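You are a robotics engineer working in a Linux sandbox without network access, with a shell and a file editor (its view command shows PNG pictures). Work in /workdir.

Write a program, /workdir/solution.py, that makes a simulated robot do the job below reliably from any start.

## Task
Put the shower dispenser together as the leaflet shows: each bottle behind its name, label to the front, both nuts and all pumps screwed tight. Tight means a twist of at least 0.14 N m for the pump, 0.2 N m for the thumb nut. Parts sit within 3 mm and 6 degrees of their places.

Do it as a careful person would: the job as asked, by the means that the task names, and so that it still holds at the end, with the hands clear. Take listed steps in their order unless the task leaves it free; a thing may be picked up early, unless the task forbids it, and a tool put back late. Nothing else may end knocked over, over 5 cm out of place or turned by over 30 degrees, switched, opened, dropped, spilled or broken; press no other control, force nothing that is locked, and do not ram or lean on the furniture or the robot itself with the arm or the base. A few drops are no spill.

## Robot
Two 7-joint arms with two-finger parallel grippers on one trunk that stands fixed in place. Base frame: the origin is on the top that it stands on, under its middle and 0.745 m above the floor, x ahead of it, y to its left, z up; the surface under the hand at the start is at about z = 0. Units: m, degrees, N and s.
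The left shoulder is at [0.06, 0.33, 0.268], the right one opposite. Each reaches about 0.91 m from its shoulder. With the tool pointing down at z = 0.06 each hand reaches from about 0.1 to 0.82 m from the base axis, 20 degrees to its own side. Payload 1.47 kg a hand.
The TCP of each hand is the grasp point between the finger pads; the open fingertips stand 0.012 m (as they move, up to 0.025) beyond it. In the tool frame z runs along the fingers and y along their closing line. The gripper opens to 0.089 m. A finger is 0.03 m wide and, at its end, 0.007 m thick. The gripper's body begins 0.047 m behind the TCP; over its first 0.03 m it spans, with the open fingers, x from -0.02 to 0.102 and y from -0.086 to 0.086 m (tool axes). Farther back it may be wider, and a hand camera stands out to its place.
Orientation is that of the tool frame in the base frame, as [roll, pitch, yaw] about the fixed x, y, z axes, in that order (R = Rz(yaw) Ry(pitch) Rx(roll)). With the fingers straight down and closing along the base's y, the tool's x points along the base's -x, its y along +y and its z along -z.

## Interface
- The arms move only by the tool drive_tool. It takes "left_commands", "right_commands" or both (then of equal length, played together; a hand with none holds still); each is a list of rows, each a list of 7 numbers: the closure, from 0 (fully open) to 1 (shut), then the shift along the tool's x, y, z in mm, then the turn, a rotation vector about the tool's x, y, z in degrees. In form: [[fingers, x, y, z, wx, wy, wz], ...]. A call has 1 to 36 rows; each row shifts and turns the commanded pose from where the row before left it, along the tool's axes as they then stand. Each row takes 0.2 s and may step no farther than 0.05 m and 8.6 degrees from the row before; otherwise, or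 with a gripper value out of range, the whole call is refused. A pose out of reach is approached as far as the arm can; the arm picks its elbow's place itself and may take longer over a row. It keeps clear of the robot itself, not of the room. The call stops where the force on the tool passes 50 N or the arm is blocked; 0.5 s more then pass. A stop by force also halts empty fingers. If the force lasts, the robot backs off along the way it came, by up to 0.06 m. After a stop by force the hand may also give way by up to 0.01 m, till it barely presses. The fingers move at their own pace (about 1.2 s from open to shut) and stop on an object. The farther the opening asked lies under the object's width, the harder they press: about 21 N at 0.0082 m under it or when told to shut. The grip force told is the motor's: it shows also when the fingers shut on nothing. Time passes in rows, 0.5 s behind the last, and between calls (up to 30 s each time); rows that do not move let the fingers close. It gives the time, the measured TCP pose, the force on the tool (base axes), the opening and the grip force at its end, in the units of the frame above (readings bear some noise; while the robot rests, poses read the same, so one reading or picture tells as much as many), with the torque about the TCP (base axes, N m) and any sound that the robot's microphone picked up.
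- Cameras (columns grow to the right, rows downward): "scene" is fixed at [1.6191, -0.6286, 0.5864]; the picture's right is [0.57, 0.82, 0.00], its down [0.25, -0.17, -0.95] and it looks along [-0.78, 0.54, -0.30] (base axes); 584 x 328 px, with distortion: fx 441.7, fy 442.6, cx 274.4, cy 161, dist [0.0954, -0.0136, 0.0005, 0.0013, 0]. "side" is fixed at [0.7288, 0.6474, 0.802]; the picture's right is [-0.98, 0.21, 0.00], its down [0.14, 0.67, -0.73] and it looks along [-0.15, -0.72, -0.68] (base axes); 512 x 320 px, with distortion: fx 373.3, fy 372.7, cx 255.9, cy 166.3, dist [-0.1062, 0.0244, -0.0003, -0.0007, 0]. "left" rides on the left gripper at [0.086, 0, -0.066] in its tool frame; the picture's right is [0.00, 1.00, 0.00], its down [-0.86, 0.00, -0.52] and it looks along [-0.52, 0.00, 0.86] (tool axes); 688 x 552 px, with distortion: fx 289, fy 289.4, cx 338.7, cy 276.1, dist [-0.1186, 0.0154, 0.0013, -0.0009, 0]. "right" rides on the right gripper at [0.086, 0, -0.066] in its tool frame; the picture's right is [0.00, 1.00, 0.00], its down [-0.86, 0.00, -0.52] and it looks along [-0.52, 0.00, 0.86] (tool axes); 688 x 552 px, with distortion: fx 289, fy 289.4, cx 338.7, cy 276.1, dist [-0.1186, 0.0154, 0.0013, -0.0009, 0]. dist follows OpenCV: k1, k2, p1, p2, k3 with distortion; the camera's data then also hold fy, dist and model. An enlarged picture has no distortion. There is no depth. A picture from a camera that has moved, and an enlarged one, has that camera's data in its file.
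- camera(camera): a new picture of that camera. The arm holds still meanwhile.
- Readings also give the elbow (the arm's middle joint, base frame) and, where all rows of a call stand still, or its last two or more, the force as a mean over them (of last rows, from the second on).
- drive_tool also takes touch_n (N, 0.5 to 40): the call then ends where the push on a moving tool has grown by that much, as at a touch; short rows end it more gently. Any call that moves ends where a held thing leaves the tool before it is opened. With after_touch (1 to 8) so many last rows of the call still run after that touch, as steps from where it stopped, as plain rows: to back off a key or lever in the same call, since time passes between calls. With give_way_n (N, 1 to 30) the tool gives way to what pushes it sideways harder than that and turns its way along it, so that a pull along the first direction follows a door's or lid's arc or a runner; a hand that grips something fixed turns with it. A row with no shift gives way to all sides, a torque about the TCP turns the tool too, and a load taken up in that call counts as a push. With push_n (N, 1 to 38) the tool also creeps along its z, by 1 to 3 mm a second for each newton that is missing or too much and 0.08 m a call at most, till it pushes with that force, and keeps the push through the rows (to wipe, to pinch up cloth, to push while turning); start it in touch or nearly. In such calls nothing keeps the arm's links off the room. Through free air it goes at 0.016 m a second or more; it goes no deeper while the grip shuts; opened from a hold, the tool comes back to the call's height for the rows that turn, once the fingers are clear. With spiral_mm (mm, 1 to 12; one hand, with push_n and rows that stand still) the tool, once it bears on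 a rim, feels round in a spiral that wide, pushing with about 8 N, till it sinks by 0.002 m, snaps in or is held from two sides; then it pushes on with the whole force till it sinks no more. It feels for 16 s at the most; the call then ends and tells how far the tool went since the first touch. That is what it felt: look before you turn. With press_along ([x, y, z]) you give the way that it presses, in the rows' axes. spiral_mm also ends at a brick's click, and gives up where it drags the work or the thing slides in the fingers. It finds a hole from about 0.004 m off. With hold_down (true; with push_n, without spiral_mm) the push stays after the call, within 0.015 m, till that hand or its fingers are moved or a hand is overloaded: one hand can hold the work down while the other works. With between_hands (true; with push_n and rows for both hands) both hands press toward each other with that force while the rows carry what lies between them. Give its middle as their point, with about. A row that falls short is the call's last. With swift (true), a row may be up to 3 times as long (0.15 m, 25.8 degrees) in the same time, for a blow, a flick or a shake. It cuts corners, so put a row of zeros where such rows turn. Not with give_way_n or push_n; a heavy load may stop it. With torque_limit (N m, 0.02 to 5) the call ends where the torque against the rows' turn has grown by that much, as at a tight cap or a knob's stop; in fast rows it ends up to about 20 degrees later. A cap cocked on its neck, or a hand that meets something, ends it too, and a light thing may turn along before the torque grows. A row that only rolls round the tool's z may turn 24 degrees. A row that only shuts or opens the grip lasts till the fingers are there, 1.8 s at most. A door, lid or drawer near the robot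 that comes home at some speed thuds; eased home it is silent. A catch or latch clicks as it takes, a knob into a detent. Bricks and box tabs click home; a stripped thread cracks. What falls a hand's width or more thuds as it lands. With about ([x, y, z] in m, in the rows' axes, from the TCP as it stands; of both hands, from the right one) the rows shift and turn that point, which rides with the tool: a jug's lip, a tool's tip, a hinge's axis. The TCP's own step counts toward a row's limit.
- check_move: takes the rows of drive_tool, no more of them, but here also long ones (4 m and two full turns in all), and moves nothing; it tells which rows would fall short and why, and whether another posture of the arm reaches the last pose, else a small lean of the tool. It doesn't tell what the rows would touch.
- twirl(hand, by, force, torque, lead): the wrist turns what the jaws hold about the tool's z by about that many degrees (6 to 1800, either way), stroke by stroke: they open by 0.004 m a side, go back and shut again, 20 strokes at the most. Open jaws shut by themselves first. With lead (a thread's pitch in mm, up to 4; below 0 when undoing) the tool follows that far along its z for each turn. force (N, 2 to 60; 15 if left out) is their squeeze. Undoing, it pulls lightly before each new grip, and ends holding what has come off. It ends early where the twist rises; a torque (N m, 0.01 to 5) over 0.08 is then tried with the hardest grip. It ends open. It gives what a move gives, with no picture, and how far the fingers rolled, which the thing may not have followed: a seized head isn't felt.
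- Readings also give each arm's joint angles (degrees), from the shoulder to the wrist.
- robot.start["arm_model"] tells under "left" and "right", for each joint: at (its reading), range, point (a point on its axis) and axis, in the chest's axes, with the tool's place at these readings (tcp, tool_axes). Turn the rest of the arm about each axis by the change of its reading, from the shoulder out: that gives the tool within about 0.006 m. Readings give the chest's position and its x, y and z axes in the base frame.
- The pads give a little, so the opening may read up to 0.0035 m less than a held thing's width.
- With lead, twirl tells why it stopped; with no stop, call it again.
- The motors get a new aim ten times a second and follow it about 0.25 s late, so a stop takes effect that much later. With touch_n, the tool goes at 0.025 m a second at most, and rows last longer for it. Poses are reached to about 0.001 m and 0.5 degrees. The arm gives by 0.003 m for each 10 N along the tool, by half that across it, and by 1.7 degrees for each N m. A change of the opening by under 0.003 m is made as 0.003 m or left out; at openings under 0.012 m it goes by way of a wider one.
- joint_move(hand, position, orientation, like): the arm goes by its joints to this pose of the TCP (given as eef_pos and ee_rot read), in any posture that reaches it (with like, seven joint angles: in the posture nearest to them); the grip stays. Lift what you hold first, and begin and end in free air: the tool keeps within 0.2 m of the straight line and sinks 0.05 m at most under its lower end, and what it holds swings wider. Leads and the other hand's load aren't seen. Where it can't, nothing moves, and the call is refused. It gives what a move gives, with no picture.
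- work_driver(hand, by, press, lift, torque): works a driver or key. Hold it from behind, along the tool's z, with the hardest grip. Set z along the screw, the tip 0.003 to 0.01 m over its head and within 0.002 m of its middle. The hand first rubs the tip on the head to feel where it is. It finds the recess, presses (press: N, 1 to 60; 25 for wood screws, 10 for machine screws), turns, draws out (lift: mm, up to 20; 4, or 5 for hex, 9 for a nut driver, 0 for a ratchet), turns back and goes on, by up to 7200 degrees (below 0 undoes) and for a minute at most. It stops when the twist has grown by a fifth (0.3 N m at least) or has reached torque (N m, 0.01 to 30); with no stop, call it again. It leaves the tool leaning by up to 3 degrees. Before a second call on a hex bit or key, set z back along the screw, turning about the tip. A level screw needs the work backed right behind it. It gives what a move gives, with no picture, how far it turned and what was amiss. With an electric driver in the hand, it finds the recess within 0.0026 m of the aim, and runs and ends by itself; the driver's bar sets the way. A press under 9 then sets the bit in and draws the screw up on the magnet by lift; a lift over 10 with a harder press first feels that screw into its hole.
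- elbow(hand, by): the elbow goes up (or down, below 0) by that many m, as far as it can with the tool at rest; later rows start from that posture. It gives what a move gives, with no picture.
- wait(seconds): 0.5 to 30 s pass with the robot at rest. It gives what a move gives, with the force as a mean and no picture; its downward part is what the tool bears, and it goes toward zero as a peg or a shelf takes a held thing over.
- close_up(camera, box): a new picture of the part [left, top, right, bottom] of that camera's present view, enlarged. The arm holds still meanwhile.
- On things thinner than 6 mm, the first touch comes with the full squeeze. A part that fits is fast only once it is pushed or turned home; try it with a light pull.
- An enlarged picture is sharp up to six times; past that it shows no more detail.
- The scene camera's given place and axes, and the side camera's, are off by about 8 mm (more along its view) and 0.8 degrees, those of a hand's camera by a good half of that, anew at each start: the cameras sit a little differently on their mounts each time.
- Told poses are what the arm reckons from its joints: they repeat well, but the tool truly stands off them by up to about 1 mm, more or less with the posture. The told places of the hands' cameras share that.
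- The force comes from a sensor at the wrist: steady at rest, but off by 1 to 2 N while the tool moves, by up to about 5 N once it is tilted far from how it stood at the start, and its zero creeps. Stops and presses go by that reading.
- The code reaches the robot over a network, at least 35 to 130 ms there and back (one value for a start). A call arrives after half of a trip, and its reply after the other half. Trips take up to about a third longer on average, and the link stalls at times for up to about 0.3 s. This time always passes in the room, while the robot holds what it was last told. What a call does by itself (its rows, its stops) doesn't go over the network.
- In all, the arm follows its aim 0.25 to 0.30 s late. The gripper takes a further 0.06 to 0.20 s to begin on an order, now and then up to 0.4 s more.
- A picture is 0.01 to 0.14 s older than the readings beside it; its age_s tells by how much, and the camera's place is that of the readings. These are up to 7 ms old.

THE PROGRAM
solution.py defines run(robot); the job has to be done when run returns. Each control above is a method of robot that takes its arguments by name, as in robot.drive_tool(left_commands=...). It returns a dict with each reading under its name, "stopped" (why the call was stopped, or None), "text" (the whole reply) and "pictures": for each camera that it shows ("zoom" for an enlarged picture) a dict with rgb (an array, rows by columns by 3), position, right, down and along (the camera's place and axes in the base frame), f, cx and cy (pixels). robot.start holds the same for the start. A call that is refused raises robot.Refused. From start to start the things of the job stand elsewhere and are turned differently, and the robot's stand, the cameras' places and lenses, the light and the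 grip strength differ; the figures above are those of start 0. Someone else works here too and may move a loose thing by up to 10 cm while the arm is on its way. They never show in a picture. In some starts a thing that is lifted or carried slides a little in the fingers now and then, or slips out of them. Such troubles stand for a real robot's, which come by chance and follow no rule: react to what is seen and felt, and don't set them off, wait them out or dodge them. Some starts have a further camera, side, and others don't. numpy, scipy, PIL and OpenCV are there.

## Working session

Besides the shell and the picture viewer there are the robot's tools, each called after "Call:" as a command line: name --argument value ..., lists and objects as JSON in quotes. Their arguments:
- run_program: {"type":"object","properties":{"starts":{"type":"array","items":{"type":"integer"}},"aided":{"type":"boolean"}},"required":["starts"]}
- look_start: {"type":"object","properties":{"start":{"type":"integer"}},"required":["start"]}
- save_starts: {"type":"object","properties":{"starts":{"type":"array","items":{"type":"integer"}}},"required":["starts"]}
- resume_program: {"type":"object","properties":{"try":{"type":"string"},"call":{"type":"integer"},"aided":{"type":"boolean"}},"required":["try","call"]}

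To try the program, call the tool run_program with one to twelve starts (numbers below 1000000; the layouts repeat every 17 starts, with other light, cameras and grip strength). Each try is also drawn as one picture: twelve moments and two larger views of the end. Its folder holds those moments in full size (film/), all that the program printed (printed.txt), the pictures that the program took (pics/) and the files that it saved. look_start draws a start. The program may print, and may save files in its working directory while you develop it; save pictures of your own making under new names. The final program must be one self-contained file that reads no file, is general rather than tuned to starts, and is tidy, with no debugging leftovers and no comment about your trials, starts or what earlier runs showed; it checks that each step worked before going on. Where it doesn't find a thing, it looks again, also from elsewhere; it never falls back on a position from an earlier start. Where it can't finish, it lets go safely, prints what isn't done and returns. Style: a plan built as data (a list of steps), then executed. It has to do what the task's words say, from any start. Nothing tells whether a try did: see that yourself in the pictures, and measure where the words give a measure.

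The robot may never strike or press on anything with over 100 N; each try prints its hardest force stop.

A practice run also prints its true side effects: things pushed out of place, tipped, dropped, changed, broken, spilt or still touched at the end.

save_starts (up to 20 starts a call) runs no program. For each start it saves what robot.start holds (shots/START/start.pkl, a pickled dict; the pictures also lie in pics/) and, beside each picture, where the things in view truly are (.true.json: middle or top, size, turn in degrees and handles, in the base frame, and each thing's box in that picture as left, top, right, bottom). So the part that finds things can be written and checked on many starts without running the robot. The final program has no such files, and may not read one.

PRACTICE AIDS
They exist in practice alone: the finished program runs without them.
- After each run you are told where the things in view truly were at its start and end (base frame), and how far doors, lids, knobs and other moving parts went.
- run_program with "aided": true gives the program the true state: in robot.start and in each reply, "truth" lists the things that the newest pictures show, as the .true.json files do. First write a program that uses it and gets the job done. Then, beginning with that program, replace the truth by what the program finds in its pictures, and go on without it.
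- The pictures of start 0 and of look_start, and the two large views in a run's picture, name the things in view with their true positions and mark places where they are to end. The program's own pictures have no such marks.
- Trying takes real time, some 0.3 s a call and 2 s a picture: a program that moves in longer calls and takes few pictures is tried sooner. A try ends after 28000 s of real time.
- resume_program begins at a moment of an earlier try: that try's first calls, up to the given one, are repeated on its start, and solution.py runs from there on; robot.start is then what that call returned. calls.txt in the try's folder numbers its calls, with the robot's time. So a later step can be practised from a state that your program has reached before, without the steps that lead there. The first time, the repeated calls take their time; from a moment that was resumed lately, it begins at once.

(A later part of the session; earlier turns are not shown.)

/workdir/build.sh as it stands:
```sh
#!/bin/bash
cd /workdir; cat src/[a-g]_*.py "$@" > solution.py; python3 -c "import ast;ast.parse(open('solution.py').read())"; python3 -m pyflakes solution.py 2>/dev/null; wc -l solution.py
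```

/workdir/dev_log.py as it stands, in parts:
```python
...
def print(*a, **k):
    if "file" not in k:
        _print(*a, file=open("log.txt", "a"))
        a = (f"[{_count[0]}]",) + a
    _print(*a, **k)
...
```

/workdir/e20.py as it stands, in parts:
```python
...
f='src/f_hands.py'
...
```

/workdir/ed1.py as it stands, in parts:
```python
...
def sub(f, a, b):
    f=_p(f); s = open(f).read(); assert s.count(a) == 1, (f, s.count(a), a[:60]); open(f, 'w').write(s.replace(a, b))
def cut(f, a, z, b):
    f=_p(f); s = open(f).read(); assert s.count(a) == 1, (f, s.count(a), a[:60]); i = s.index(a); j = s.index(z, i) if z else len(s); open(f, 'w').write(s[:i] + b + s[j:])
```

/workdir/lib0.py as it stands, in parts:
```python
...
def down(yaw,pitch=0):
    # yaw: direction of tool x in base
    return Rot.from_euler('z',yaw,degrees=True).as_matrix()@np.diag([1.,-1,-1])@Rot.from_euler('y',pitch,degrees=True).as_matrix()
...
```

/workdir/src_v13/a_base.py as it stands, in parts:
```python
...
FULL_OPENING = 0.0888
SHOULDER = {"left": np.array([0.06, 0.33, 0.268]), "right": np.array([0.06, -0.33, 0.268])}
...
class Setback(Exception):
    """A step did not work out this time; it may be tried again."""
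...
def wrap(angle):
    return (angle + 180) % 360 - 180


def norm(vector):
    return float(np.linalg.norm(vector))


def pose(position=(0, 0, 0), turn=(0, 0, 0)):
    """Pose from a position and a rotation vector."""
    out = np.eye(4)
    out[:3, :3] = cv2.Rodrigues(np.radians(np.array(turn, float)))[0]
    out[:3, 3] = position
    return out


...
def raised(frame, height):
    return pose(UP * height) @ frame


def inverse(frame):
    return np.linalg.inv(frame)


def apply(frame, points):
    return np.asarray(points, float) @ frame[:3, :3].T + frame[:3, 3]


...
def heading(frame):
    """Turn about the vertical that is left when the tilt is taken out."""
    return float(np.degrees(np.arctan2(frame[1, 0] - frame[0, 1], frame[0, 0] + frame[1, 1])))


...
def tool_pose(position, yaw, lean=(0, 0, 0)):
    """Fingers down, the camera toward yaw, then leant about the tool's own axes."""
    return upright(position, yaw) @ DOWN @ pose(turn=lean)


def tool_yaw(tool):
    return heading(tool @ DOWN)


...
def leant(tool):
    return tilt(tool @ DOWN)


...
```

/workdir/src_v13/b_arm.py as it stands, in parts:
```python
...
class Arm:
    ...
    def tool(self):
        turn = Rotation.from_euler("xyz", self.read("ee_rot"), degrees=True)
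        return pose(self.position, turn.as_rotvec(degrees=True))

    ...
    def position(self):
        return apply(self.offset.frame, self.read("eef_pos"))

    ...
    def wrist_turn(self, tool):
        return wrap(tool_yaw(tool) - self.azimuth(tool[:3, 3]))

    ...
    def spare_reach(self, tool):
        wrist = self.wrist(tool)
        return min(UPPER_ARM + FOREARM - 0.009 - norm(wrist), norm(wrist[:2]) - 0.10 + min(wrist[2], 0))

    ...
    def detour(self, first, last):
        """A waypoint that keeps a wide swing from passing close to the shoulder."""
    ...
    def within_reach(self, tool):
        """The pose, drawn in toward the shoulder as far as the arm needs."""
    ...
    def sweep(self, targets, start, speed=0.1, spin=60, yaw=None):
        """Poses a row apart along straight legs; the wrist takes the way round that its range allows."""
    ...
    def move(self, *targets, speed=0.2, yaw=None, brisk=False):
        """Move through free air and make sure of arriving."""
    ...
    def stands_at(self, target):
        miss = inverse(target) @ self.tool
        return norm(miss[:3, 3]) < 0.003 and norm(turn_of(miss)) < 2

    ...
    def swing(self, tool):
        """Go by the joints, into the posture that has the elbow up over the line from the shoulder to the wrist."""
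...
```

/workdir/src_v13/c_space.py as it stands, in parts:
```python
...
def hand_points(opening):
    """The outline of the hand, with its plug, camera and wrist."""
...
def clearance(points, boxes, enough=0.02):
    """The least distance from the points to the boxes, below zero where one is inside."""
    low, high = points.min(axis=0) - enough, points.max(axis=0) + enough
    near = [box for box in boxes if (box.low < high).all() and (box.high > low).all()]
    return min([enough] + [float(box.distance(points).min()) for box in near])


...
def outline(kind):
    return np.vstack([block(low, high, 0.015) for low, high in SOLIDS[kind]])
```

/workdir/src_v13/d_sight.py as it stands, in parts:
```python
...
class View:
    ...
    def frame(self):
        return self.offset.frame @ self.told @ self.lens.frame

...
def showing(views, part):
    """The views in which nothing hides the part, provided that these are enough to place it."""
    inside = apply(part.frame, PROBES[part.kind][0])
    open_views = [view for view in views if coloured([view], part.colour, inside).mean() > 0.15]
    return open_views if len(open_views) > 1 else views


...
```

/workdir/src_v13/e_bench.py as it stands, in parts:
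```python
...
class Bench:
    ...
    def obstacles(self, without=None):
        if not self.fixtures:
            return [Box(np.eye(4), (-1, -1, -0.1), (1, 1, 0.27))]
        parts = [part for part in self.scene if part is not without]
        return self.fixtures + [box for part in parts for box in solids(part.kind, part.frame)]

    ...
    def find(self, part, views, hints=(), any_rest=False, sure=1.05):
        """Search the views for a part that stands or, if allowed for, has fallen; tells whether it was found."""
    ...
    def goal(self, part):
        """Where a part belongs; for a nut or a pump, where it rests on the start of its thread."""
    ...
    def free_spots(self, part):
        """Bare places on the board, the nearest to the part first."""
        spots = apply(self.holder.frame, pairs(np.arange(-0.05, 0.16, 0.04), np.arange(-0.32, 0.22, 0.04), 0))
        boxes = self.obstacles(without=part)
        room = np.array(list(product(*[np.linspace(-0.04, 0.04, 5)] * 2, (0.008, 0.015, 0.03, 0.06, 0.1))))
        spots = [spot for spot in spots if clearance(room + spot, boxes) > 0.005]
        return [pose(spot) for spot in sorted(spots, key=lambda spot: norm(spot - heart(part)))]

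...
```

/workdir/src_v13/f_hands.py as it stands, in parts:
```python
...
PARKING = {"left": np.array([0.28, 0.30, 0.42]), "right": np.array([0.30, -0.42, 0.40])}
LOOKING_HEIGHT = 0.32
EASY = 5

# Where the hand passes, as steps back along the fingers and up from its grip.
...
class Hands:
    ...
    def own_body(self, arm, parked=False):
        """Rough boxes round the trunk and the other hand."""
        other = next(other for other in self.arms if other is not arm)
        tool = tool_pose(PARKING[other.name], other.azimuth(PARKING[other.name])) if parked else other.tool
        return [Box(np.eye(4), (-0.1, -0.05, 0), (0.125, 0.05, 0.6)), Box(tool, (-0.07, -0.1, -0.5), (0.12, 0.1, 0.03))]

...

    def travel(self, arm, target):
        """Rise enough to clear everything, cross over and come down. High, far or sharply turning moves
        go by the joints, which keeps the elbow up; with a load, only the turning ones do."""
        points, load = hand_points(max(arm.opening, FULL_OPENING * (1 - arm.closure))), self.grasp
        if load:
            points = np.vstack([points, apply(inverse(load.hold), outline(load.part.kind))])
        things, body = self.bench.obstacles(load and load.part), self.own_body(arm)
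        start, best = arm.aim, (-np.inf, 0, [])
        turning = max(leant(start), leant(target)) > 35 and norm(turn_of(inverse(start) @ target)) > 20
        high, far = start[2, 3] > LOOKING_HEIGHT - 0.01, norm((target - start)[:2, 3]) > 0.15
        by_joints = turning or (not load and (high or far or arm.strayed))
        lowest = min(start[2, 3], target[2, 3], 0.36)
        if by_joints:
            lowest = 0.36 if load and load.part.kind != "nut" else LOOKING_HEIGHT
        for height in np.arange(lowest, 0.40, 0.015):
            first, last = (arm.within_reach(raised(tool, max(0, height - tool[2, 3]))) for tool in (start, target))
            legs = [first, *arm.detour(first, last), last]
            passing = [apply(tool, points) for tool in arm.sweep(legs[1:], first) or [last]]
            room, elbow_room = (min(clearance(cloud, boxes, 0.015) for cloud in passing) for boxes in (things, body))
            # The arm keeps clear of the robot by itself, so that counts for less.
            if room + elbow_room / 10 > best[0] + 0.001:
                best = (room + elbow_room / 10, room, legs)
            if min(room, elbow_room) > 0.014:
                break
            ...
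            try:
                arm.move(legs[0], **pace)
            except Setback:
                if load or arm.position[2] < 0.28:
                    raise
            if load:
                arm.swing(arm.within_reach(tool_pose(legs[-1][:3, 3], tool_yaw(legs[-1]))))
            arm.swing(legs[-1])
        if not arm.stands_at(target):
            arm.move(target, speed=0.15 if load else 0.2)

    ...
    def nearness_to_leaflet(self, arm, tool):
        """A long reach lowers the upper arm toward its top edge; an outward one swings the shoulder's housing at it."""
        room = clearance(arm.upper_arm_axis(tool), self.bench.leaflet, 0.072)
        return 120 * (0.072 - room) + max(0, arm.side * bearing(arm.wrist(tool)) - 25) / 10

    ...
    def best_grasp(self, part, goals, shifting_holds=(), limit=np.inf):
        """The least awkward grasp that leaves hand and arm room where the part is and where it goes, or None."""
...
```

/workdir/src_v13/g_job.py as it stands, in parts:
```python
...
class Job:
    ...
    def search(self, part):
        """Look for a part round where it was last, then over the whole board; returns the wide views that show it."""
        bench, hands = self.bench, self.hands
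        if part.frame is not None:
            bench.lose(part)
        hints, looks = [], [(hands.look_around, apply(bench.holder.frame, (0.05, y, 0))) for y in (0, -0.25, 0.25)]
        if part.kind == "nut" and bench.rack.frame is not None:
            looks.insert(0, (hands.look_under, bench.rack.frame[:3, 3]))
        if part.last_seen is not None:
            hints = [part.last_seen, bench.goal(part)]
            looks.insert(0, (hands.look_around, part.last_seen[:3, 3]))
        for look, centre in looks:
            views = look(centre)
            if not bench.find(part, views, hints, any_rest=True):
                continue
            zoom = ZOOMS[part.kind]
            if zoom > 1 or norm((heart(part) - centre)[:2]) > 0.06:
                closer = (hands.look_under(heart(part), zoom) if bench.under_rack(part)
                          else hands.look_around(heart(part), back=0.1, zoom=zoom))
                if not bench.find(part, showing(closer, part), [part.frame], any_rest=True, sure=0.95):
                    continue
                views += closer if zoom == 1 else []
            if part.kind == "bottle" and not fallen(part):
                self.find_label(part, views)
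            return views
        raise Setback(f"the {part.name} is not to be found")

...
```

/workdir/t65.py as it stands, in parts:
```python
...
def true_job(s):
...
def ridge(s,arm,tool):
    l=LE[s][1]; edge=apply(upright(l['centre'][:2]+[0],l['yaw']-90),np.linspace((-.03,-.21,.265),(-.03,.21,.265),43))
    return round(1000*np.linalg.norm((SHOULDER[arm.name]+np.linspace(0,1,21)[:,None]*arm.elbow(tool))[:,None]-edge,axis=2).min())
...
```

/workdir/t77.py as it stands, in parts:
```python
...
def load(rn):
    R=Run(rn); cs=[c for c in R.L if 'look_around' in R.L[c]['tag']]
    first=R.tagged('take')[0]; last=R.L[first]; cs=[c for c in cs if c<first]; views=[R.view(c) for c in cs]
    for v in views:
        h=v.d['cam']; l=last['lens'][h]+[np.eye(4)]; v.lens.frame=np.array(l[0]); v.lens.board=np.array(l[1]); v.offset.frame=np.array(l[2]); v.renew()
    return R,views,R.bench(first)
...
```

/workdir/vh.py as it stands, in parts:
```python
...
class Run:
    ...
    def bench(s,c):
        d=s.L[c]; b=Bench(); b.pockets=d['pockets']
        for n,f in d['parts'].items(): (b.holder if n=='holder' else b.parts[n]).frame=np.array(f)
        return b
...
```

```bash
cd /workdir && cat src/g_job.py | sed -n 161,320p
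```

```text
                bench.follow_neck(part, hands.look_at_load())
                grasp.goal = bench.goal(part)
            if hands.lower():
                return
            grasp.arm.move(raised(grasp.arm.aim, 0.025), speed=0.08)
        raise Setback(f"the {part.name} does not go down on its seat")

    def check(self, part, arm, as_it_should):
        """Look at a part from just above it and, if that leaves a doubt, from all sides."""
        bench, view = self.bench, arm.look()
        bench.follow_holder([view])
        spread = (0.003, 0.003, 0.002, 0, 0, 0 if part.kind == "nut" else 3)
        if bench.recheck(part, [view], spread) < 0.5 or not as_it_should(part):
            self.search(part)
        if not as_it_should(part):
            raise Setback(f"the {part.name} does not sit as it should")

    def screw(self, name):
        """Turn a nut or a pump down its thread, stroke by stroke, and tighten it."""
        part = self.bench.parts[name]
        self.fit_part(name)
        thread, arm = THREADS[part.kind], self.hands.nearest(part.frame[:3, 3])
        self.hover(arm, part)
        if self.bench.recheck(part, [arm.look()], (0.002, 0.002, 0.0003, 0, 0, 3 * (part.kind == "pump"))) < 0.4:
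            self.search(part)
            self.fit_part(name)
            self.hover(arm, part)
        snug = False
        while part.screwed < thread.travel + 400:
            room = self.grip_for_stroke(arm, part)
            if not snug:
                fast = int(np.clip(thread.travel - 60 - part.screwed, 0, room) // 18)
                snug = self.twist(arm, part, [18] * fast + [4] * int((room - 18 * fast) // 4), torque_limit=0.12)
            elif self.tighten(arm, part):
                break
            else:
                snug = False
        else:
            raise Setback(f"{name} does not come tight")
        arm.grip(HANDLES[part.kind].width + 0.012)
        arm.move(raised(arm.aim, 0.06))
        self.check(part, arm, self.bench.screwed_down)
        self.bench.fitted.add(part)

    def hover(self, arm, part):
        self.hands.use(arm)
        arm.set_opening(HANDLES[part.kind].width + 0.012)
        self.hands.travel(arm, raised(self.stroke_start(arm, part)[0], 0.055))

    def stroke_start(self, arm, part):
        """The grip on a threaded part that has the wrist far back and spares a nozzle, and its yaw."""
        yaw = arm.azimuth(part.frame[:3, 3]) + STROKE / 2
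        if part.kind == "pump":
            yaw = min(yaw, heading(part.frame) + 15 + 180 * np.floor((yaw + 15 - heading(part.frame)) / 180))
        return upright(part.frame[:3, 3], 0) @ hold_of(part.kind, yaw), yaw

    def grip_for_stroke(self, arm, part):
        """Take a fresh grip on a threaded part; gives the turn that the wrist then has room for."""
        width, (tool, yaw) = HANDLES[part.kind].width, self.stroke_start(arm, part)
        hovering = arm.position[2] - tool[2, 3] > 0.02
        if not hovering:
            arm.grip(width + 0.012)
        if part.kind == "nut" and not hovering:
            arm.move(tool, brisk=True)
        else:
            arm.move(raised(arm.aim, 0 if hovering else 0.042), raised(tool, 0.042), brisk=True)
            if arm.approach(tool, touch=5):
                raise Setback(f"the fingers met something beside {part.name}")
        arm.grip()
        if abs(arm.opening - width) > 0.005:
            self.bench.lose(part)
            raise Setback(f"the fingers did not close on {part.name}")
        return yaw - arm.azimuth(part.frame[:3, 3]) + STROKE / 2

    def twist(self, arm, part, steps, **options):
        """Turn the gripped part clockwise, following its thread down; tells whether the twist stopped that."""
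        thread, yaw = THREADS[part.kind], arm.yaw
        left = max(0, thread.travel - part.screwed)
        sinking = np.diff(np.minimum(np.cumsum([0, *steps]), left)) / 360 * thread.pitch
        stopped = arm.drive([np.array([0, 0, down, 0, 0, step]) for down, step in zip(sinking, steps)], **options)
        turn = yaw - arm.yaw
        part.frame = part.frame @ pose((0, 0, -min(turn, left) / 360 * thread.pitch), (0, 0, -turn))
        part.screwed += turn
        return stopped is not None

    def tighten(self, arm, part):
        """Turn slowly until the full twist is felt, and tell whether it was. The wrist swings back a little
        where it stops, so it then pulls on; the fingers slip before that can do harm."""
        thread, idle = THREADS[part.kind], arm.read("moment")[2]
        if not self.twist(arm, part, [1.5] * 36, torque_limit=thread.twist):
            return False
        for pull in (thread.last_pull, 6, 6, 6):
            self.twist(arm, part, [3] * (pull // 3))
            if arm.read("moment")[2] - idle > thread.twist + 0.045:
                break
        return True

    def inspect(self):
        """Look the work over: the bottles from the front, where the bar does not hide them, the rest all round."""
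        bench, hands, amiss = self.bench, self.hands, []
        around = hands.look_around(bench.holder.frame[:3, 3], back=0.04)
        front = hands.look_at_front(bench.holder.frame, (0.22, 0, 0.3), (0, 20, -20)) or around
        bench.follow_holder(around)
        for part in bench.parts.values():
            match = bench.recheck(part, front if part.kind == "bottle" else around, (0.003, 0.003, 0.002, 0, 0, 3))
            if match < 0.35 or not (bench.screwed_down if part.kind in THREADS else bench.in_place)(part):
                amiss.append(part.name)
        if amiss:
            raise Setback("not seen in place: " + ", ".join(amiss))

    def clear_hands(self):
        for arm in self.hands.arms:
            self.hands.park(arm)


PLAN = [("find the holder", Job.find_holder), ("find the parts", Job.find_parts)]
PLAN += [(f"stand the {name} behind its name", Job.fit_part, name) for name in BOTTLES]
PLAN += [("lay the locking bar over the necks", Job.fit_part, "locking bar")]
PLAN += [step for name in NUTS + PUMPS
         for step in ((f"set {name} on its thread", Job.fit_part, name), (f"screw {name} tight", Job.screw, name))]
PLAN += [("look the work over", Job.inspect), ("clear the hands", Job.clear_hands)]
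ATTEMPTS = 12

# A fit that has no edges or no views to go by ends in a ValueError.
TROUBLES = (Setback, ValueError)


def carry_out(job, title, action, *arguments):
    """Try a step until it works; tells whether it did."""
    for _ in range(ATTEMPTS):
        try:
            action(job, *arguments)
            return True
        except TROUBLES as trouble:
            print(f"{title}: {trouble}")
        with suppress(*TROUBLES):
            job.hands.let_go()
    return False


def run(robot):
    job = Job(robot)
    for number, step in enumerate(PLAN):
        if not carry_out(job, *step):
            with suppress(*TROUBLES):
                job.clear_hands()
            print("Not done:", "; ".join(step[0] for step in PLAN[number:]))
            return
    print("The dispenser is put together.")
```

```bash
cd /workdir && cat t65.py | head -60; cat dev_drop.py dev_bottles.py dev_log.py; cat lg.sh; cat ed1.py
```

```text
from t11 import *
LE=pickle.load(open('/tmp/le.pkl','rb'))
def true_job(s):
    ts={json.dumps([t['name'],t['centre']]):t for f in glob.glob(f'shots/{s}/pics/*.true.json') for t in (lambda j: j if isinstance(j,list) else j.get('things',j))(json.load(open(f))) if 'centre' in t}.values()
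    J=Job.__new__(Job); J.link=Link(Rob); B=J.bench=Bench(); J.hands=Hands(J.link,B); f=B.holder.frame=LE[s][0]
    get=lambda n,ax: sorted((true_frame(t) for t in ts if t['name']==n),key=lambda F:(inverse(f)@F)[ax,3])
    for n in (*BOTTLES,'locking bar'): B.parts[n].frame=get(n,0)[0]
    for n,F in zip(NUTS+PUMPS,get('thumb nut',1)+get('pump',0)): B.parts[n].frame=F
    for p in B.parts.values(): p.home=p.frame
    B.pockets=dict(zip(BOTTLES,POCKET_YS))
    B.fixtures=[Box(f,(-1,-1,-.1),(1,1,-BOARD_TOP)),Box(f,(-.1,-.36,-.1),(.19,.36,0)),Box(f,(-.5,-.27,0),(-.125,.4,.2)),Box(f,(-.5,-.27,0),(-.19,.4,.28))]
    true_leaflet(B,s)
    first,_,last=(B.parts[n].home[:3,3] for n in PUMPS); B.rack.frame=upright((first+last)/2-UP*RACK_TOP,bearing(last-first)+90); B.fixtures+=solids("bar rest",B.parts["locking bar"].home)
    return J
def ridge(s,arm,tool):
    l=LE[s][1]; edge=apply(upright(l['centre'][:2]+[0],l['yaw']-90),np.linspace((-.03,-.21,.265),(-.03,.21,.265),43))
    return round(1000*np.linalg.norm((SHOULDER[arm.name]+np.linspace(0,1,21)[:,None]*arm.elbow(tool))[:,None]-edge,axis=2).min())
if __name__=='__main__':
  for s in range(17):
    res=[]
    for old in (0,0):
        J=true_job(s); B=J.bench; out=[]
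        if old: B.leaflet_ridge=Box(np.eye(4),(5,5,5),(6,6,6))
        for p in B.parts.values():
            g=J.hands.best_grasp(p,[B.goal(p)])
            out.append('NONE' if not g else f"{g.arm.name[0]}{leant(g.place):.0f}:{min(ridge(s,g.arm,t) for t in (p.frame@g.hold,g.place))}"); p.frame=B.goal(p)
        res.append(out)
    print(s,' '.join(a if a==b else f'[{a}>{b}]' for a,b in zip(*res)))


# ==== dev only: stage falls by opening the fingers on the way
DROP = {"bottle": 0.25, "bar": 0.4, "nut": 0.4, "pump": 0.7}
_carry = Hands.carry; _dropped = set(); _rng = [None]
def _staged(self):
    grasp = self.grasp; arm = grasp.arm
    if _rng[0] is None: _rng[0] = np.random.default_rng(int(abs(arm.link.robot.start["left_eef_pos"][0] * 1e4 + arm.link.robot.start["right_eef_pos"][1] * 1e6)))
    if grasp.part.name in _dropped: return _carry(self)
    _dropped.add(grasp.part.name)
    if _rng[0].random() > DROP[grasp.part.kind]: return _carry(self)
    row = int(_rng[0].integers(2, 10)); calls = [0]; plain = arm.drive
    def drive(rows, **o):
        calls[0] += 1
        if calls[0] != 2: return plain(rows, **o)
        k = min(row, max(0, len(rows) - 3)); wide = float(1 - (HANDLES[grasp.part.kind].width + 0.008) / FULL_OPENING)
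        rows = np.array(rows[:k + 3], float)
        commands = [[1.0 if i < k else wide, *(r[:3] * 1000).tolist(), *r[3:].tolist()] for i, r in enumerate(rows)][-36:]
        arm.run("drive_tool", **{f"{arm.name}_commands": commands})
        del arm.drive
        arm.grip(HANDLES[grasp.part.kind].width + 0.012); arm.grip()
        print("STAGED FALL of", grasp.part.name, np.round(arm.position, 3).tolist())
        return "the held thing left the tool"
    arm.drive = drive
    try: return _carry(self)
    finally: arm.__dict__.pop("drive", None)
Hands.carry = _staged
ATTEMPTS = 7
_carry_out = carry_out
def carry_out(job, title, *a):
    ok = _carry_out(job, title, *a)
    if not ok: print("GAVE UP", title)
    return ok or not title.startswith(("find", "stand", "lay"))


# ==== dev only: bottles alone, each staged to fall
PLAN = PLAN[:5] + PLAN[-1:]
ATTEMPTS = 8
_run0 = run
def run(robot):
    DROP["bottle"] = 0.0 if norm(np.subtract(robot.start["pictures"]["left"]["position"], [0.2725, 0.1589, 0.441])) < 0.001 else 1.0
    _run0(robot)
_carry_out2 = carry_out
def carry_out(job, title, *a): return _carry_out2(job, title, *a) or title.startswith("stand")


# ==== dev only
import json as _json, traceback as _tb, time as _time, sys as _sys, pickle as _pk
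_count = [0]; _truth = [None]; _job = [None]
_act = Link.act
def _callers():
    f = _sys._getframe(2); out = []
    while f:
        if f.f_code.co_name not in ("look", "_logged", "run", "act", "wrapped"): out.append(f.f_code.co_name)
        if len(out) == 2: break
        f = f.f_back
    return "<".join(out)
def _logged(self, control, **arguments):
    _count[0] += 1
    log = open("log.txt", "a")
    try:
        r = _act(self, control, **arguments)
    except Setback as s:
        print(_count[0], control, "REFUSED", s, file=log); raise
    h = arguments.get("hand") or arguments.get("camera") or ("left" if "left_commands" in arguments else "right")
    if r.get("pictures"):
        tag = _callers(); _truth[0] = r.get("truth")
        b = _job[0].bench
        with open("truth.jsonl", "a") as f:
            f.write(_json.dumps({"call": _count[0], "tag": tag, "cams": list(r["pictures"]), "cam": h, "truth": r.get("truth"),
                "state": {k: v for k, v in self.state.items() if k.startswith(h)},
                "lens": {a.name: [a.lens.frame, a.lens.board, a.offset.frame] for a in _job[0].hands.arms},
                "parts": {p.name: p.frame for p in b.known}, "pockets": b.pockets}, default=lambda o: np.asarray(o).tolist()) + "\n")
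        print(_count[0], control, h, tag, file=log)
    elif h + "_eef_pos" in r:
        ex = [x for x in r["text"].split("\n") if not x.startswith(("t:", "left_", "right_", "chest", "left joints", "right joints"))]
        rows = arguments.get(h + "_commands", [])
        opts = {k: (np.round(np.array(v, float), 2).tolist()) for k, v in arguments.items() if not k.endswith("_commands") and k not in ("hand", "position", "orientation", "like")}
        print(_count[0], "%.0f" % r.get("t", 0), h[0], control[:5], len(rows), opts or "", r[h + "_eef_pos"], r[h + "_ee_rot"], "F", r[h + "_contact_force"], "M", r[h + "_moment"],
              "op", r[h + "_opening"], r[h + "_finger_force"], "j", [round(x) for x in r[h + "_joint angles"]][::2], " | ".join(ex), file=log)
        if "leant" in r["text"] or "thud" in r["text"] or "crack" in r["text"]: print("NOTE", " | ".join(ex)[:150])
    return r
Link.act = _logged
_print = print
def print(*a, **k):
    if "file" not in k:
        _print(*a, file=open("log.txt", "a"))
        a = (f"[{_count[0]}]",) + a
    _print(*a, **k)
def _note(*a): _print("  #", *a, file=open("log.txt", "a"))
def _d(a, b):
    d = inverse(a) @ b; return np.round(np.r_[d[:3, 3] * 1000, turn_of(d)], 1).tolist()
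_fit = fit; _last = [None]
def fit(*a, **k):
    r = _fit(*a, **k); _last[0] = {p.name: round(m, 2) for p, m in r.items()}; return r
def _wrap(cls, name, part_of):
    inner = getattr(cls, name)
    def wrapped(self, *a, **k):
        p = part_of(self, a); before = p.frame
        try: r = inner(self, *a, **k)
        except Setback: _note(name, p.name, "SETBACK", _last[0]); raise
        _note(name, p.name, r if r is None or isinstance(r, (bool, np.bool_)) else round(r, 2), _last[0],
              _d(before, p.frame) if before is not None and p.frame is not None else None if p.frame is None else ("at", _d(self.holder.frame, p.frame)))
        return r
    setattr(cls, name, wrapped)
_wrap(Bench, "recheck", lambda s, a: a[0]); _wrap(Bench, "in_fingers", lambda s, a: a[0]); _wrap(Bench, "find", lambda s, a: a[0])
_wrap(Bench, "follow_holder", lambda s, a: s.holder); _wrap(Bench, "follow_neck", lambda s, a: s.bottle_under(a[0])); _wrap(Bench, "calibrate", lambda s, a: s.holder)
_init = Job.__init__
def _i(self, robot): _job[0] = self; _init(self, robot)
Job.__init__ = _i
def _titled(title, action):
    def go(job, *a):
        _note("STEP", title); action(job, *a)
        if title.startswith("screw"): _note("turned", round(job.bench.parts[a[0]].screwed))
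    return go
PLAN = [(s[0], _titled(s[0], s[1]), *s[2:]) for s in PLAN]
_run = run
def run(robot):
    t0 = _time.time()
    try:
        _run(robot)
    except Exception:
        print(_tb.format_exc())
    b = _job[0].bench
    for p in b.known[1:]: _note("end", p.name, _d(b.holder.frame, p.frame))
    print("real time", round(_time.time() - t0), "cpu", round(_time.process_time()), "turned", [round(p.screwed) for p in b.parts.values() if p.screwed])
#!/bin/bash
# lg.sh rundir from to
awk -v a=$2 -v b=$3 '{ if ($1 ~ /^[0-9]+$/) n=$1; if (n>=a && n<=b) print }' runs/$1/log.txt | sed 's/; the commanded pose[^|]*//; s/the force on the tool changed by as much as was asked/TOUCH/; s/ hand)/)/' | cut -c1-${4:-330}
import re,os
def _p(f): return f if os.path.exists(f) else f'/workdir/src/{f}.py'
def sub(f, a, b):
    f=_p(f); s = open(f).read(); assert s.count(a) == 1, (f, s.count(a), a[:60]); open(f, 'w').write(s.replace(a, b))
def cut(f, a, z, b):
    f=_p(f); s = open(f).read(); assert s.count(a) == 1, (f, s.count(a), a[:60]); i = s.index(a); j = s.index(z, i) if z else len(s); open(f, 'w').write(s[:i] + b + s[j:])
```

```bash
cd /workdir && head -30 t11.py; cat > t120.py <<'E'
from t65 import *
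for s in range(17):
    J=true_job(s); B=J.bench; f=B.holder.frame
    print(s, np.round(f[:2,3],2), round(heading(f)), [ (np.round(apply(inverse(f),p.frame[:3,3])[:2],3).tolist(), round(wrap(heading(p.frame)-heading(f)))) for p in list(B.parts.values())[:6]])
    p=B.parts['shampoo bottle']
    sp=[x[:3,3] for x in B.free_spots(p)]
    d=[min(norm((x-SHOULDER[a])[:2]) for a in SHOULDER) for x in sp]
    print('   ',len(sp), sum(np.array(d)>0.27), np.round(sorted(d)[:5],2), np.round(sorted(norm(x[:2]) for x in sp)[:3],2))
E
python3 t120.py
```

```text
"""planner offline: staged fall states from logs"""
from vh import *
import pickle
class Rob:
    start=pickle.load(open('/workdir/shots/0/start.pkl','rb')); Refused=Exception
LE=pickle.load(open('/tmp/le.pkl','rb'))
def true_leaflet(B,s):
    t=LE[s%17][1]
    if not t['tilt'] and not os.environ.get('OLD'):
        B.leaflet=solids('leaflet',upright((*t['centre'][:2],0),t['yaw']-90)@pose((.0965,0,.006),(0,-30,0))); B.fixtures=B.fixtures[:2]+B.leaflet+B.fixtures[4:]
def job_at(R,c):
    J=Job.__new__(Job); J.link=Link(Rob); B=J.bench=R.bench(c); J.hands=Hands(J.link,B)
    B0=R.bench(R.tagged('take')[0]); f=B.holder.frame
    for n,p in B.parts.items(): p.home=B0.parts[n].frame
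    B.fixtures=[Box(f,(-1,-1,-.1),(1,1,-BOARD_TOP)),Box(f,(-.1,-.36,-.1),(.19,.36,0)),Box(f,(-.5,-.27,0),(-.125,.4,.2)),Box(f,(-.5,-.27,0),(-.19,.4,.28))]
    true_leaflet(B,int(R.name.split('start')[1].split('_')[0]))
    first,_,last=(B.parts[n].home[:3,3] for n in PUMPS); middle,line=(first+last)/2-UP*RACK_TOP,last-first
    B.rack.frame=upright(middle,bearing(line)+90); B.fixtures+=solids("bar rest",B.parts["locking bar"].home)
    return J
def say(J,p,g):
    if g is None: return 'NONE'
    k=p.frame@g.hold; a=g.arm
    dirn=lambda t: round(wrap(np.degrees(np.arctan2(t[1,2],t[0,2]))-a.azimuth(t[:3,3])))
    return f"{a.name[0]} cost {g.cost:.1f} goal tilt {tilt(g.goal):.0f} at {(inverse(J.bench.holder.frame)@g.goal)[:2,3]*1000} lean {leant(k):.0f}@{dirn(k)}->{leant(g.place):.0f}@{dirn(g.place)} spare {a.spare_reach(k):.2f} {a.spare_reach(g.place):.2f}"
def chain(J,p,verbose=True):
    H=J.hands
    for i in range(7):
        t0=time.process_time(); g=H.best_grasp(p,J.bench.next_places(p))
        if g and not fallen(p):
            if verbose: print('    final',say(J,p,g))
0 [ 0.5 -0. ] 0 [([0.045, -0.258], 6), ([-0.045, -0.2], -8), ([0.127, -0.294], 77), ([0.14, 0.0], 0), ([0.135, 0.19], 0), ([0.055, 0.19], 0)]
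    13 13 [0.4 0.4 0.4 0.5 0.5] [0.5 0.5 0.6]
1 [0.5 0.1] 0 [([0.045, -0.258], 6), ([-0.045, -0.2], -8), ([0.135, -0.316], 4), ([0.14, 0.0], 0), ([0.116, 0.199], 106), ([0.038, 0.205], 179)]
    15 15 [0.4 0.4 0.4 0.5 0.5] [0.5 0.5 0.5]
2 [0.5 0.1] 0 [([0.061, -0.246], -59), ([-0.045, -0.2], -8), ([0.151, -0.309], -166), ([0.14, 0.0], 0), ([0.135, 0.19], 0), ([0.063, 0.197], -53)]
    16 16 [0.4 0.4 0.4 0.5 0.5] [0.5 0.5 0.5]
3 [ 0.5 -0. ] 0 [([0.045, -0.258], 6), ([-0.032, -0.215], -121), ([0.122, -0.297], -99), ([0.14, 0.0], 0), ([0.103, 0.179], 115), ([0.055, 0.19], 0)]
    9 9 [0.4 0.4 0.5 0.5 0.5] [0.5 0.5 0.6]
4 [ 0.5 -0. ] 0 [([0.045, -0.258], 6), ([-0.045, -0.2], -8), ([0.135, -0.316], 4), ([0.14, 0.0], 0), ([0.147, 0.178], -122), ([0.055, 0.19], 0)]
    16 16 [0.4 0.4 0.4 0.5 0.5] [0.5 0.5 0.6]
5 [0.5 0.1] 0 [([0.059, -0.247], 68), ([-0.045, -0.2], -8), ([0.143, -0.302], 14), ([0.14, 0.0], 0), ([0.135, 0.19], 0), ([0.055, 0.19], 0)]
    13 13 [0.4 0.4 0.4 0.5 0.5] [0.5 0.5 0.5]
6 [0.4 0. ] -45 [([0.045, -0.258], 6), ([-0.064, -0.209], 11), ([0.135, -0.316], 4), ([0.14, 0.0], 0), ([0.055, 0.19], 0), ([0.124, 0.201], -34)]
    10 5 [0.2 0.2 0.2 0.2 0.2] [0.2 0.3 0.3]
7 [0.5 0. ] 0 [([0.045, -0.258], 6), ([-0.045, -0.2], -8), ([0.12, -0.275], 17), ([0.14, 0.0], 0), ([0.135, 0.19], 0), ([0.055, 0.19], 0)]
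    13 13 [0.4 0.4 0.4 0.5 0.5] [0.5 0.5 0.6]
8 [ 0.5 -0. ] 0 [([0.045, -0.258], 6), ([-0.045, -0.2], -8), ([0.14, -0.333], 102), ([0.14, 0.0], 0), ([0.135, 0.19], 0), ([0.055, 0.19], 0)]
    16 16 [0.4 0.4 0.4 0.5 0.5] [0.5 0.5 0.6]
9 [0.5 0. ] 0 [([0.045, -0.258], 6), ([-0.045, -0.2], -8), ([0.135, -0.316], 4), ([0.14, 0.0], 0), ([0.135, 0.19], 0), ([0.055, 0.19], 0)]
    16 16 [0.4 0.4 0.4 0.4 0.4] [0.5 0.5 0.5]
10 [ 0.5 -0. ] 0 [([0.052, -0.273], -120), ([-0.045, -0.2], -8), ([0.149, -0.295], 138), ([0.14, 0.0], 0), ([0.073, 0.193], 72), ([0.132, 0.209], 9)]
    14 14 [0.4 0.4 0.4 0.4 0.4] [0.5 0.5 0.5]
11 [0.5 0. ] 0 [([0.027, -0.269], 8), ([-0.045, -0.2], -8), ([0.151, -0.327], 21), ([0.14, 0.0], 0), ([0.135, 0.19], 0), ([0.055, 0.19], 0)]
    18 18 [0.4 0.4 0.4 0.5 0.5] [0.5 0.5 0.6]
12 [0.4 0. ] -45 [([0.062, -0.25], 33), ([-0.057, -0.185], -2), ([0.135, -0.316], 4), ([0.14, 0.0], 0), ([0.134, 0.19], 0), ([0.055, 0.19], 0)]
    11 5 [0.2 0.2 0.2 0.2 0.2] [0.2 0.2 0.3]
13 [ 0.5 -0. ] 0 [([0.045, -0.258], 6), ([-0.045, -0.2], -8), ([0.13, -0.285], 178), ([0.14, 0.0], 0), ([0.143, 0.19], -4), ([0.055, 0.19], 0)]
    13 13 [0.4 0.4 0.4 0.5 0.5] [0.5 0.5 0.6]
14 [ 0.5 -0. ] 0 [([0.045, -0.258], 6), ([-0.045, -0.2], -8), ([0.135, -0.316], 4), ([0.14, 0.0], 0), ([0.054, 0.172], -21), ([0.135, 0.19], 0)]
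    16 16 [0.4 0.4 0.4 0.5 0.5] [0.5 0.5 0.6]
15 [ 0.5 -0. ] 45 [([0.046, -0.258], 6), ([-0.045, -0.2], -8), ([0.136, -0.315], 4), ([0.141, 0.001], 0), ([0.148, 0.186], 45), ([0.056, 0.19], 0)]
    10 10 [0.6 0.6 0.6 0.6 0.6] [0.7 0.7 0.7]
16 [ 0.5 -0.1] 0 [([0.045, -0.258], 6), ([-0.045, -0.2], -8), ([0.132, -0.278], 81), ([0.14, 0.0], 0), ([0.057, 0.171], 0), ([0.127, 0.172], 128)]
    13 13 [0.4 0.4 0.5 0.5 0.5] [0.5 0.5 0.6]
```

```bash
cd /workdir && cat > t121.py <<'E'
from t65 import *
np.set_printoptions(precision=3,suppress=True)
for s in range(17):
    J=true_job(s); B=J.bench; H=J.hands; f=B.holder.frame; out=[]
    for p in list(B.parts.values())[:3]:
        g=H.best_grasp(p,[B.goal(p)]); a=g.arm
        first=raised(p.frame@g.hold,.03); last=raised(g.place,.05)
        lane=[f@pose((0.075-apply(inverse(f),t[:3,3])[0],0,0))@inverse(f)@t for t in (first,last)]
        out.append(f"{a.name[0]} l{leant(last):.0f} spare {[round(1000*a.spare_reach(t)) for t in (first,*lane,last)]} ridge {[ridge(s,a,t) for t in (first,*lane,last)]}")
        p.frame=B.goal(p)
    print(s,' | '.join(out))
E
python3 t121.py
```

```text
0 r l0 spare [189, 161, 107, 170] ridge [224, 217, 200, 222] | r l0 spare [246, 153, 77, 137] ridge [233, 214, 185, 212] | r l0 spare [113, 162, 42, 99] ridge [206, 219, 160, 197]
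1 r l0 spare [172, 144, 63, 121] ridge [347, 339, 287, 324] | r l0 spare [232, 127, 25, 80] ridge [358, 328, 239, 293] | r l0 spare [99, 156, -18, 34] ridge [331, 347, 134, 241]
2 r l0 spare [154, 141, 63, 121] ridge [246, 244, 209, 234] | r l0 spare [232, 127, 25, 80] ridge [257, 237, 176, 212] | r l0 spare [83, 155, -18, 34] ridge [236, 249, 101, 175]
3 r l0 spare [189, 161, 107, 170] ridge [149, 146, 135, 146] | r l0 spare [255, 156, 77, 137] ridge [153, 144, 124, 140] | r l0 spare [117, 162, 42, 99] ridge [142, 147, 107, 129]
4 r l0 spare [189, 161, 107, 170] ridge [180, 177, 164, 177] | r l0 spare [246, 153, 77, 137] ridge [184, 174, 152, 169] | r l0 spare [105, 162, 42, 99] ridge [173, 179, 132, 156]
5 r l0 spare [156, 142, 63, 121] ridge [296, 292, 249, 281] | r l0 spare [232, 127, 25, 80] ridge [311, 285, 206, 254] | r l0 spare [90, 154, -18, 34] ridge [282, 299, 110, 209]
6 r l0 spare [79, 85, 228, 232] ridge [456, 456, 454, 454] | r l0 spare [135, 133, 165, 169] ridge [456, 456, 441, 438] | r l0 spare [55, 30, 100, 103] ridge [456, 456, 413, 406]
7 r l0 spare [183, 155, 86, 147] ridge [170, 166, 148, 164] | r l0 spare [250, 142, 52, 110] ridge [175, 162, 131, 153] | r l0 spare [115, 157, 13, 68] ridge [160, 167, 101, 136]
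8 r l0 spare [189, 161, 107, 170] ridge [188, 184, 169, 185] | r l0 spare [246, 153, 77, 137] ridge [194, 181, 156, 177] | r l0 spare [99, 161, 42, 99] ridge [177, 186, 135, 163]
9 r l0 spare [229, 201, 127, 186] ridge [194, 191, 178, 190] | r l0 spare [214, 188, 91, 146] ridge [196, 189, 164, 181] | r l0 spare [152, 208, 50, 101] ridge [188, 193, 142, 166]
10 r l0 spare [230, 209, 149, 210] ridge [171, 170, 164, 170] | r l0 spare [198, 200, 118, 175] ridge [171, 169, 157, 165] | r l0 spare [139, 210, 80, 134] ridge [168, 170, 145, 157]
11 r l0 spare [201, 156, 86, 147] ridge [269, 260, 229, 256] | r l0 spare [250, 142, 52, 110] ridge [276, 252, 202, 239] | r l0 spare [89, 162, 13, 68] ridge [245, 264, 155, 212]
12 r l0 spare [91, 93, 228, 232] ridge [543, 543, 541, 541] | r l0 spare [157, 156, 165, 169] ridge [543, 543, 527, 524] | r l0 spare [55, 30, 100, 103] ridge [543, 543, 500, 490]
13 r l0 spare [189, 161, 107, 170] ridge [236, 233, 218, 231] | r l0 spare [246, 153, 77, 137] ridge [240, 230, 203, 222] | r l0 spare [110, 162, 42, 99] ridge [229, 235, 179, 206]
14 r l0 spare [189, 161, 107, 170] ridge [216, 212, 195, 213] | r l0 spare [246, 153, 77, 137] ridge [222, 208, 180, 203] | r l0 spare [105, 162, 42, 99] ridge [205, 214, 156, 187]
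15 r l0 spare [63, 38, 92, 160] ridge [168, 150, 183, 208] | r l0 spare [165, 63, 102, 171] ridge [207, 164, 187, 210] | r l20 spare [50, 97, 177, 251] ridge [150, 179, 206, 220]
16 r l0 spare [191, 162, 124, 189] ridge [143, 139, 132, 144] | r l0 spare [237, 160, 99, 161] ridge [148, 138, 125, 139] | r l0 spare [107, 162, 68, 127] ridge [132, 140, 114, 132]
```

```bash
cd /workdir && grep -n "def showing" -A12 src/d_sight.py; python3 - <<'E'
import pickle
s=pickle.load(open('/workdir/shots/0/start.pkl','rb'))
m=s['arm_model']['right']
print(m.keys() if isinstance(m,dict) else type(m))
for j in (m['joints'] if 'joints' in m else []): print(j['range'])
E
cat runs/053_start159/printed.txt | head -40
```

```text
339:def showing(views, part):
340-    """The views in which nothing hides the part, provided that these are enough to place it."""
341-    inside = apply(part.frame, PROBES[part.kind][0])
342-    open_views = [view for view in views if coloured([view], part.colour, inside).mean() > 0.15]
343-    return open_views if len(open_views) > 1 else views
344-
345-
346-def likeness(views, part, frames, others=()):
347-    """For each pose, how well the part's colour fills its shape and no more than that."""
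348-    scores = []
349-    for batch in np.array_split(frames, len(frames) // 5000 + 1):
350-        inside, outside = (coloured(views, part.colour, at_each(batch, probes), others) for probes in PROBES[part.kind])
351-        scores.append(inside.mean(axis=1) - 0.6 * outside.mean(axis=1))
dict_keys(['at', 'range', 'point', 'axis', 'slides', 'tcp', 'tool_axes'])
stand the shampoo bottle behind its name: the right hand did not arrive (stopped in row 10 (right hand): the held thing left the tool; the commanded pose is now the measured one)
stand the shampoo bottle behind its name: joint_move was refused: it found no way there; nothing moved
stand the shampoo bottle behind its name: joint_move was refused: it found no way there; nothing moved
stand the shower gel bottle behind its name: the right hand did not arrive (stopped in row 5 (right hand): the held thing left the tool; the commanded pose is now the measured one)
stand the shower gel bottle behind its name: the right hand did not arrive (out of reach)
stand the shower gel bottle behind its name: joint_move was refused: it found no way there; nothing moved
stand the shower gel bottle behind its name: the shower gel bottle is not to be found
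stand the shower gel bottle behind its name: the shower gel bottle is not to be found
stand the shower gel bottle behind its name: the shower gel bottle is not to be found
stand the shower gel bottle behind its name: the shower gel bottle is not to be found
stand the shower gel bottle behind its name: the shower gel bottle is not to be found
stand the shower gel bottle behind its name: the shower gel bottle is not to be found
stand the shower gel bottle behind its name: the shower gel bottle is not to be found
stand the shower gel bottle behind its name: the shower gel bottle is not to be found
stand the shower gel bottle behind its name: the shower gel bottle is not to be found
Not done: stand the shower gel bottle behind its name; stand the hand soap bottle behind its name; lay the locking bar over the necks; set thumb nut 1 on its thread; screw thumb nut 1 tight; set thumb nut 2 on its thread; screw thumb nut 2 tight; set pump 1 on its thread; screw pump 1 tight; set pump 2 on its thread; screw pump 2 tight; set pump 3 on its thread; screw pump 3 tight; look the work over; clear the hands
```

```bash
cd /workdir && cat > e200.py <<'E'
from ed1 import *
sub('f_hands','''LOOKING_HEIGHT = 0.32
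''','''LOOKING_HEIGHT = 0.32
LANES = (0.068, 0.078)
''')
sub('f_hands','''    def travel(self, arm, target):
        """Rise enough to clear everything, cross over and come down. High, far or sharply turning moves
        go by the joints, which keeps the elbow up; with a load, only the turning ones do."""
        points, load = hand_points(max(arm.opening, FULL_OPENING * (1 - arm.closure))), self.grasp
        if load:
            points = np.vstack([points, apply(inverse(load.hold), outline(load.part.kind))])
        things, body = self.bench.obstacles(load and load.part), self.own_body(arm)
        start, best = arm.aim, (-np.inf, 0, [])
''','''    def lane(self, arm, ends, ahead):
        """Waypoints this far in front of the holder, abreast of the ends, as far as they are in easy reach."""
        holder = self.bench.holder.frame
        stops = [pose(holder[:3, 0] * (ahead - apply(inverse(holder), end[:3, 3])[0])) @ end for end in ends]
        return [stop for stop in stops if arm.spare_reach(stop) > 0.02 and not self.nearness_to_leaflet(arm, stop)]

    def free_way(self, arm, target, lowest):
        """The waypoints of the lowest clear way to over the target. A bottle goes round the holder sooner than over."""
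        points, load = hand_points(max(arm.opening, FULL_OPENING * (1 - arm.closure))), self.grasp
        if load:
            points = np.vstack([points, apply(inverse(load.hold), outline(load.part.kind))])
        things, body = self.bench.obstacles(load and load.part), self.own_body(arm)
        lanes, best = LANES if load and load.part.kind == "bottle" else (), (-np.inf, 0, [])
        for height, ahead in product(np.arange(lowest, 0.40, 0.015), (0, *lanes)):
            first, last = (arm.within_reach(raised(tool, max(0, height - tool[2, 3]))) for tool in (arm.aim, target))
            legs = [first, *(self.lane(arm, (first, last), ahead) if ahead else arm.detour(first, last)), last]
            passing = [apply(tool, points) for tool in arm.sweep(legs[1:], first) or [last]]
            room, elbow_room = (min(clearance(cloud, boxes, 0.015) for cloud in passing) for boxes in (things, body))
            # The arm keeps clear of the robot by itself, so that counts for less.
            if room + elbow_room / 10 > best[0] + 0.001:
                best = (room + elbow_room / 10, room, legs)
            if min(room, elbow_room) > 0.014:
                break
        _, room, legs = best
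        if room < 0:
            raise Setback(f"the {arm.name} hand finds no free way")
        return legs

    def travel(self, arm, target):
        """Rise enough to clear everything, cross over and come down. High, far or sharply turning moves
        go by the joints, which keeps the elbow up; with a load, only the turning ones do."""
        start, load = arm.aim, self.grasp
''')
cut('f_hands','''        for height in np.arange(lowest, 0.40, 0.015):
            first, last = (arm.within_reach(raised(tool, max(0, height - tool[2, 3]))) for tool in (start, target))''','''        if not arm.stands_at(target):''','''        legs = self.free_way(arm, target, lowest)
        if not by_joints:
            arm.move(*legs, *[target] * bool(load), speed=0.15 if load else 0.3, brisk=not load)
        elif load:
            arm.move(legs[0], speed=0.15)
            try:
                arm.swing(arm.within_reach(tool_pose(legs[-1][:3, 3], tool_yaw(legs[-1]))))
                arm.swing(legs[-1])
            except Refusal:
                arm.move(*legs[1:], speed=0.15)
        else:
            try:
                arm.move(legs[0], speed=0.3, brisk=True)
            except Setback:
                if arm.position[2] < 0.28:
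                    raise
            arm.swing(legs[-1])
''')
sub('e_bench','''        """Bare places on the board, the nearest to the part first."""
''','''        """Bare places on the board that are not close under the robot, the nearest to the part first."""
''')
sub('e_bench','''        spots = [spot for spot in spots if clearance(room + spot, boxes) > 0.005]
''','''        spots = [spot for spot in spots if spot[0] > 0.2 and clearance(room + spot, boxes) > 0.005]
''')
sub('g_job','''                if not bench.find(part, showing(closer, part), [part.frame], any_rest=True, sure=0.95):
''','''                telling = showing(closer if len(closer) > 1 else closer + views, part)
                if not bench.find(part, telling, [part.frame], any_rest=True, sure=0.95):
''')
E
python3 e200.py && ./build.sh && cat > t122.py <<'E'
from t65 import *
np.set_printoptions(precision=3,suppress=True)
for s in range(17):
    J=true_job(s); B=J.bench; H=J.hands; f=B.holder.frame; out=[]
    if s in (6,12):
        print([np.round(x[:2,3],2).tolist() for x in B.free_spots(B.parts['shampoo bottle'])])
    for p in list(B.parts.values())[:3]:
        g=H.best_grasp(p,[B.goal(p)]); a=g.arm; H.grasp=g
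        a.aim=raised(p.frame@g.hold,.03); last=raised(g.place,.05)
        J.link.state['right_eef_pos']=a.aim[:3,3]; J.link.state['right_joint angles']=[0]*6+[a.side*a.wrist_turn(a.aim)]
        J.link.state['left_eef_pos']=PARKING['left']
        t0=time.process_time()
        legs=H.free_way(a,last,min(a.aim[2,3],last[2,3]))
        out.append(f"{len(legs)} x{apply(inverse(f),legs[-2][:3,3])[0]:.3f} z {legs[0][2,3]-g.hold[2,3]-.009:.3f} {time.process_time()-t0:.1f}s")
        p.frame=B.goal(p)
    print(s,' | '.join(out))
E
python3 t122.py
```

```text
2076 solution.py
0 4 x0.068 z 0.120 0.4s | 4 x0.068 z 0.030 0.0s | 4 x0.078 z 0.030 0.1s
1 4 x0.068 z 0.030 0.0s | 4 x0.068 z 0.030 0.1s | 2 x0.135 z 0.165 0.7s
2 4 x0.068 z 0.030 0.0s | 4 x0.068 z 0.030 0.0s | 2 x0.151 z 0.165 0.6s
3 4 x0.068 z 0.120 0.4s | 4 x0.078 z 0.030 0.1s | 4 x0.078 z 0.030 0.1s
4 4 x0.068 z 0.030 0.0s | 4 x0.068 z 0.030 0.0s | 4 x0.068 z 0.030 0.1s
5 4 x0.068 z 0.030 0.0s | 4 x0.068 z 0.030 0.0s | 2 x0.143 z 0.165 0.6s
[[0.27, -0.15], [0.24, -0.18], [0.29, -0.18], [0.21, -0.15], [0.32, -0.15], [0.21, -0.21], [0.35, -0.18], [0.38, -0.21]]
6 4 x0.068 z 0.030 0.0s | 4 x0.078 z 0.030 0.1s | 4 x0.068 z 0.030 0.1s
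7 4 x0.068 z 0.150 0.4s | 4 x0.068 z 0.030 0.0s | 2 x0.120 z 0.165 0.6s
8 4 x0.068 z 0.030 0.0s | 4 x0.068 z 0.030 0.0s | 4 x0.078 z 0.030 0.1s
9 4 x0.068 z 0.030 0.0s | 4 x0.068 z 0.030 0.0s | 4 x0.068 z 0.030 0.1s
10 4 x0.068 z 0.030 0.0s | 4 x0.068 z 0.030 0.0s | 4 x0.078 z 0.030 0.1s
11 4 x0.068 z 0.030 0.0s | 4 x0.068 z 0.030 0.0s | 2 x0.151 z 0.165 0.6s
[[0.29, -0.18], [0.27, -0.15], [0.24, -0.18], [0.32, -0.15], [0.35, -0.18], [0.21, -0.21], [0.21, -0.15], [0.38, -0.21]]
12 4 x0.068 z 0.030 0.0s | 4 x0.078 z 0.030 0.1s | 4 x0.068 z 0.030 0.1s
13 4 x0.068 z 0.120 0.4s | 4 x0.068 z 0.030 0.0s | 4 x0.078 z 0.030 0.1s
14 4 x0.068 z 0.030 0.0s | 4 x0.068 z 0.030 0.0s | 4 x0.068 z 0.030 0.1s
15 4 x0.068 z 0.030 0.0s | 4 x0.068 z 0.030 0.1s | 4 x0.068 z 0.030 0.1s
16 4 x0.068 z 0.120 0.4s | 4 x0.068 z 0.030 0.0s | 4 x0.078 z 0.030 0.1s
```

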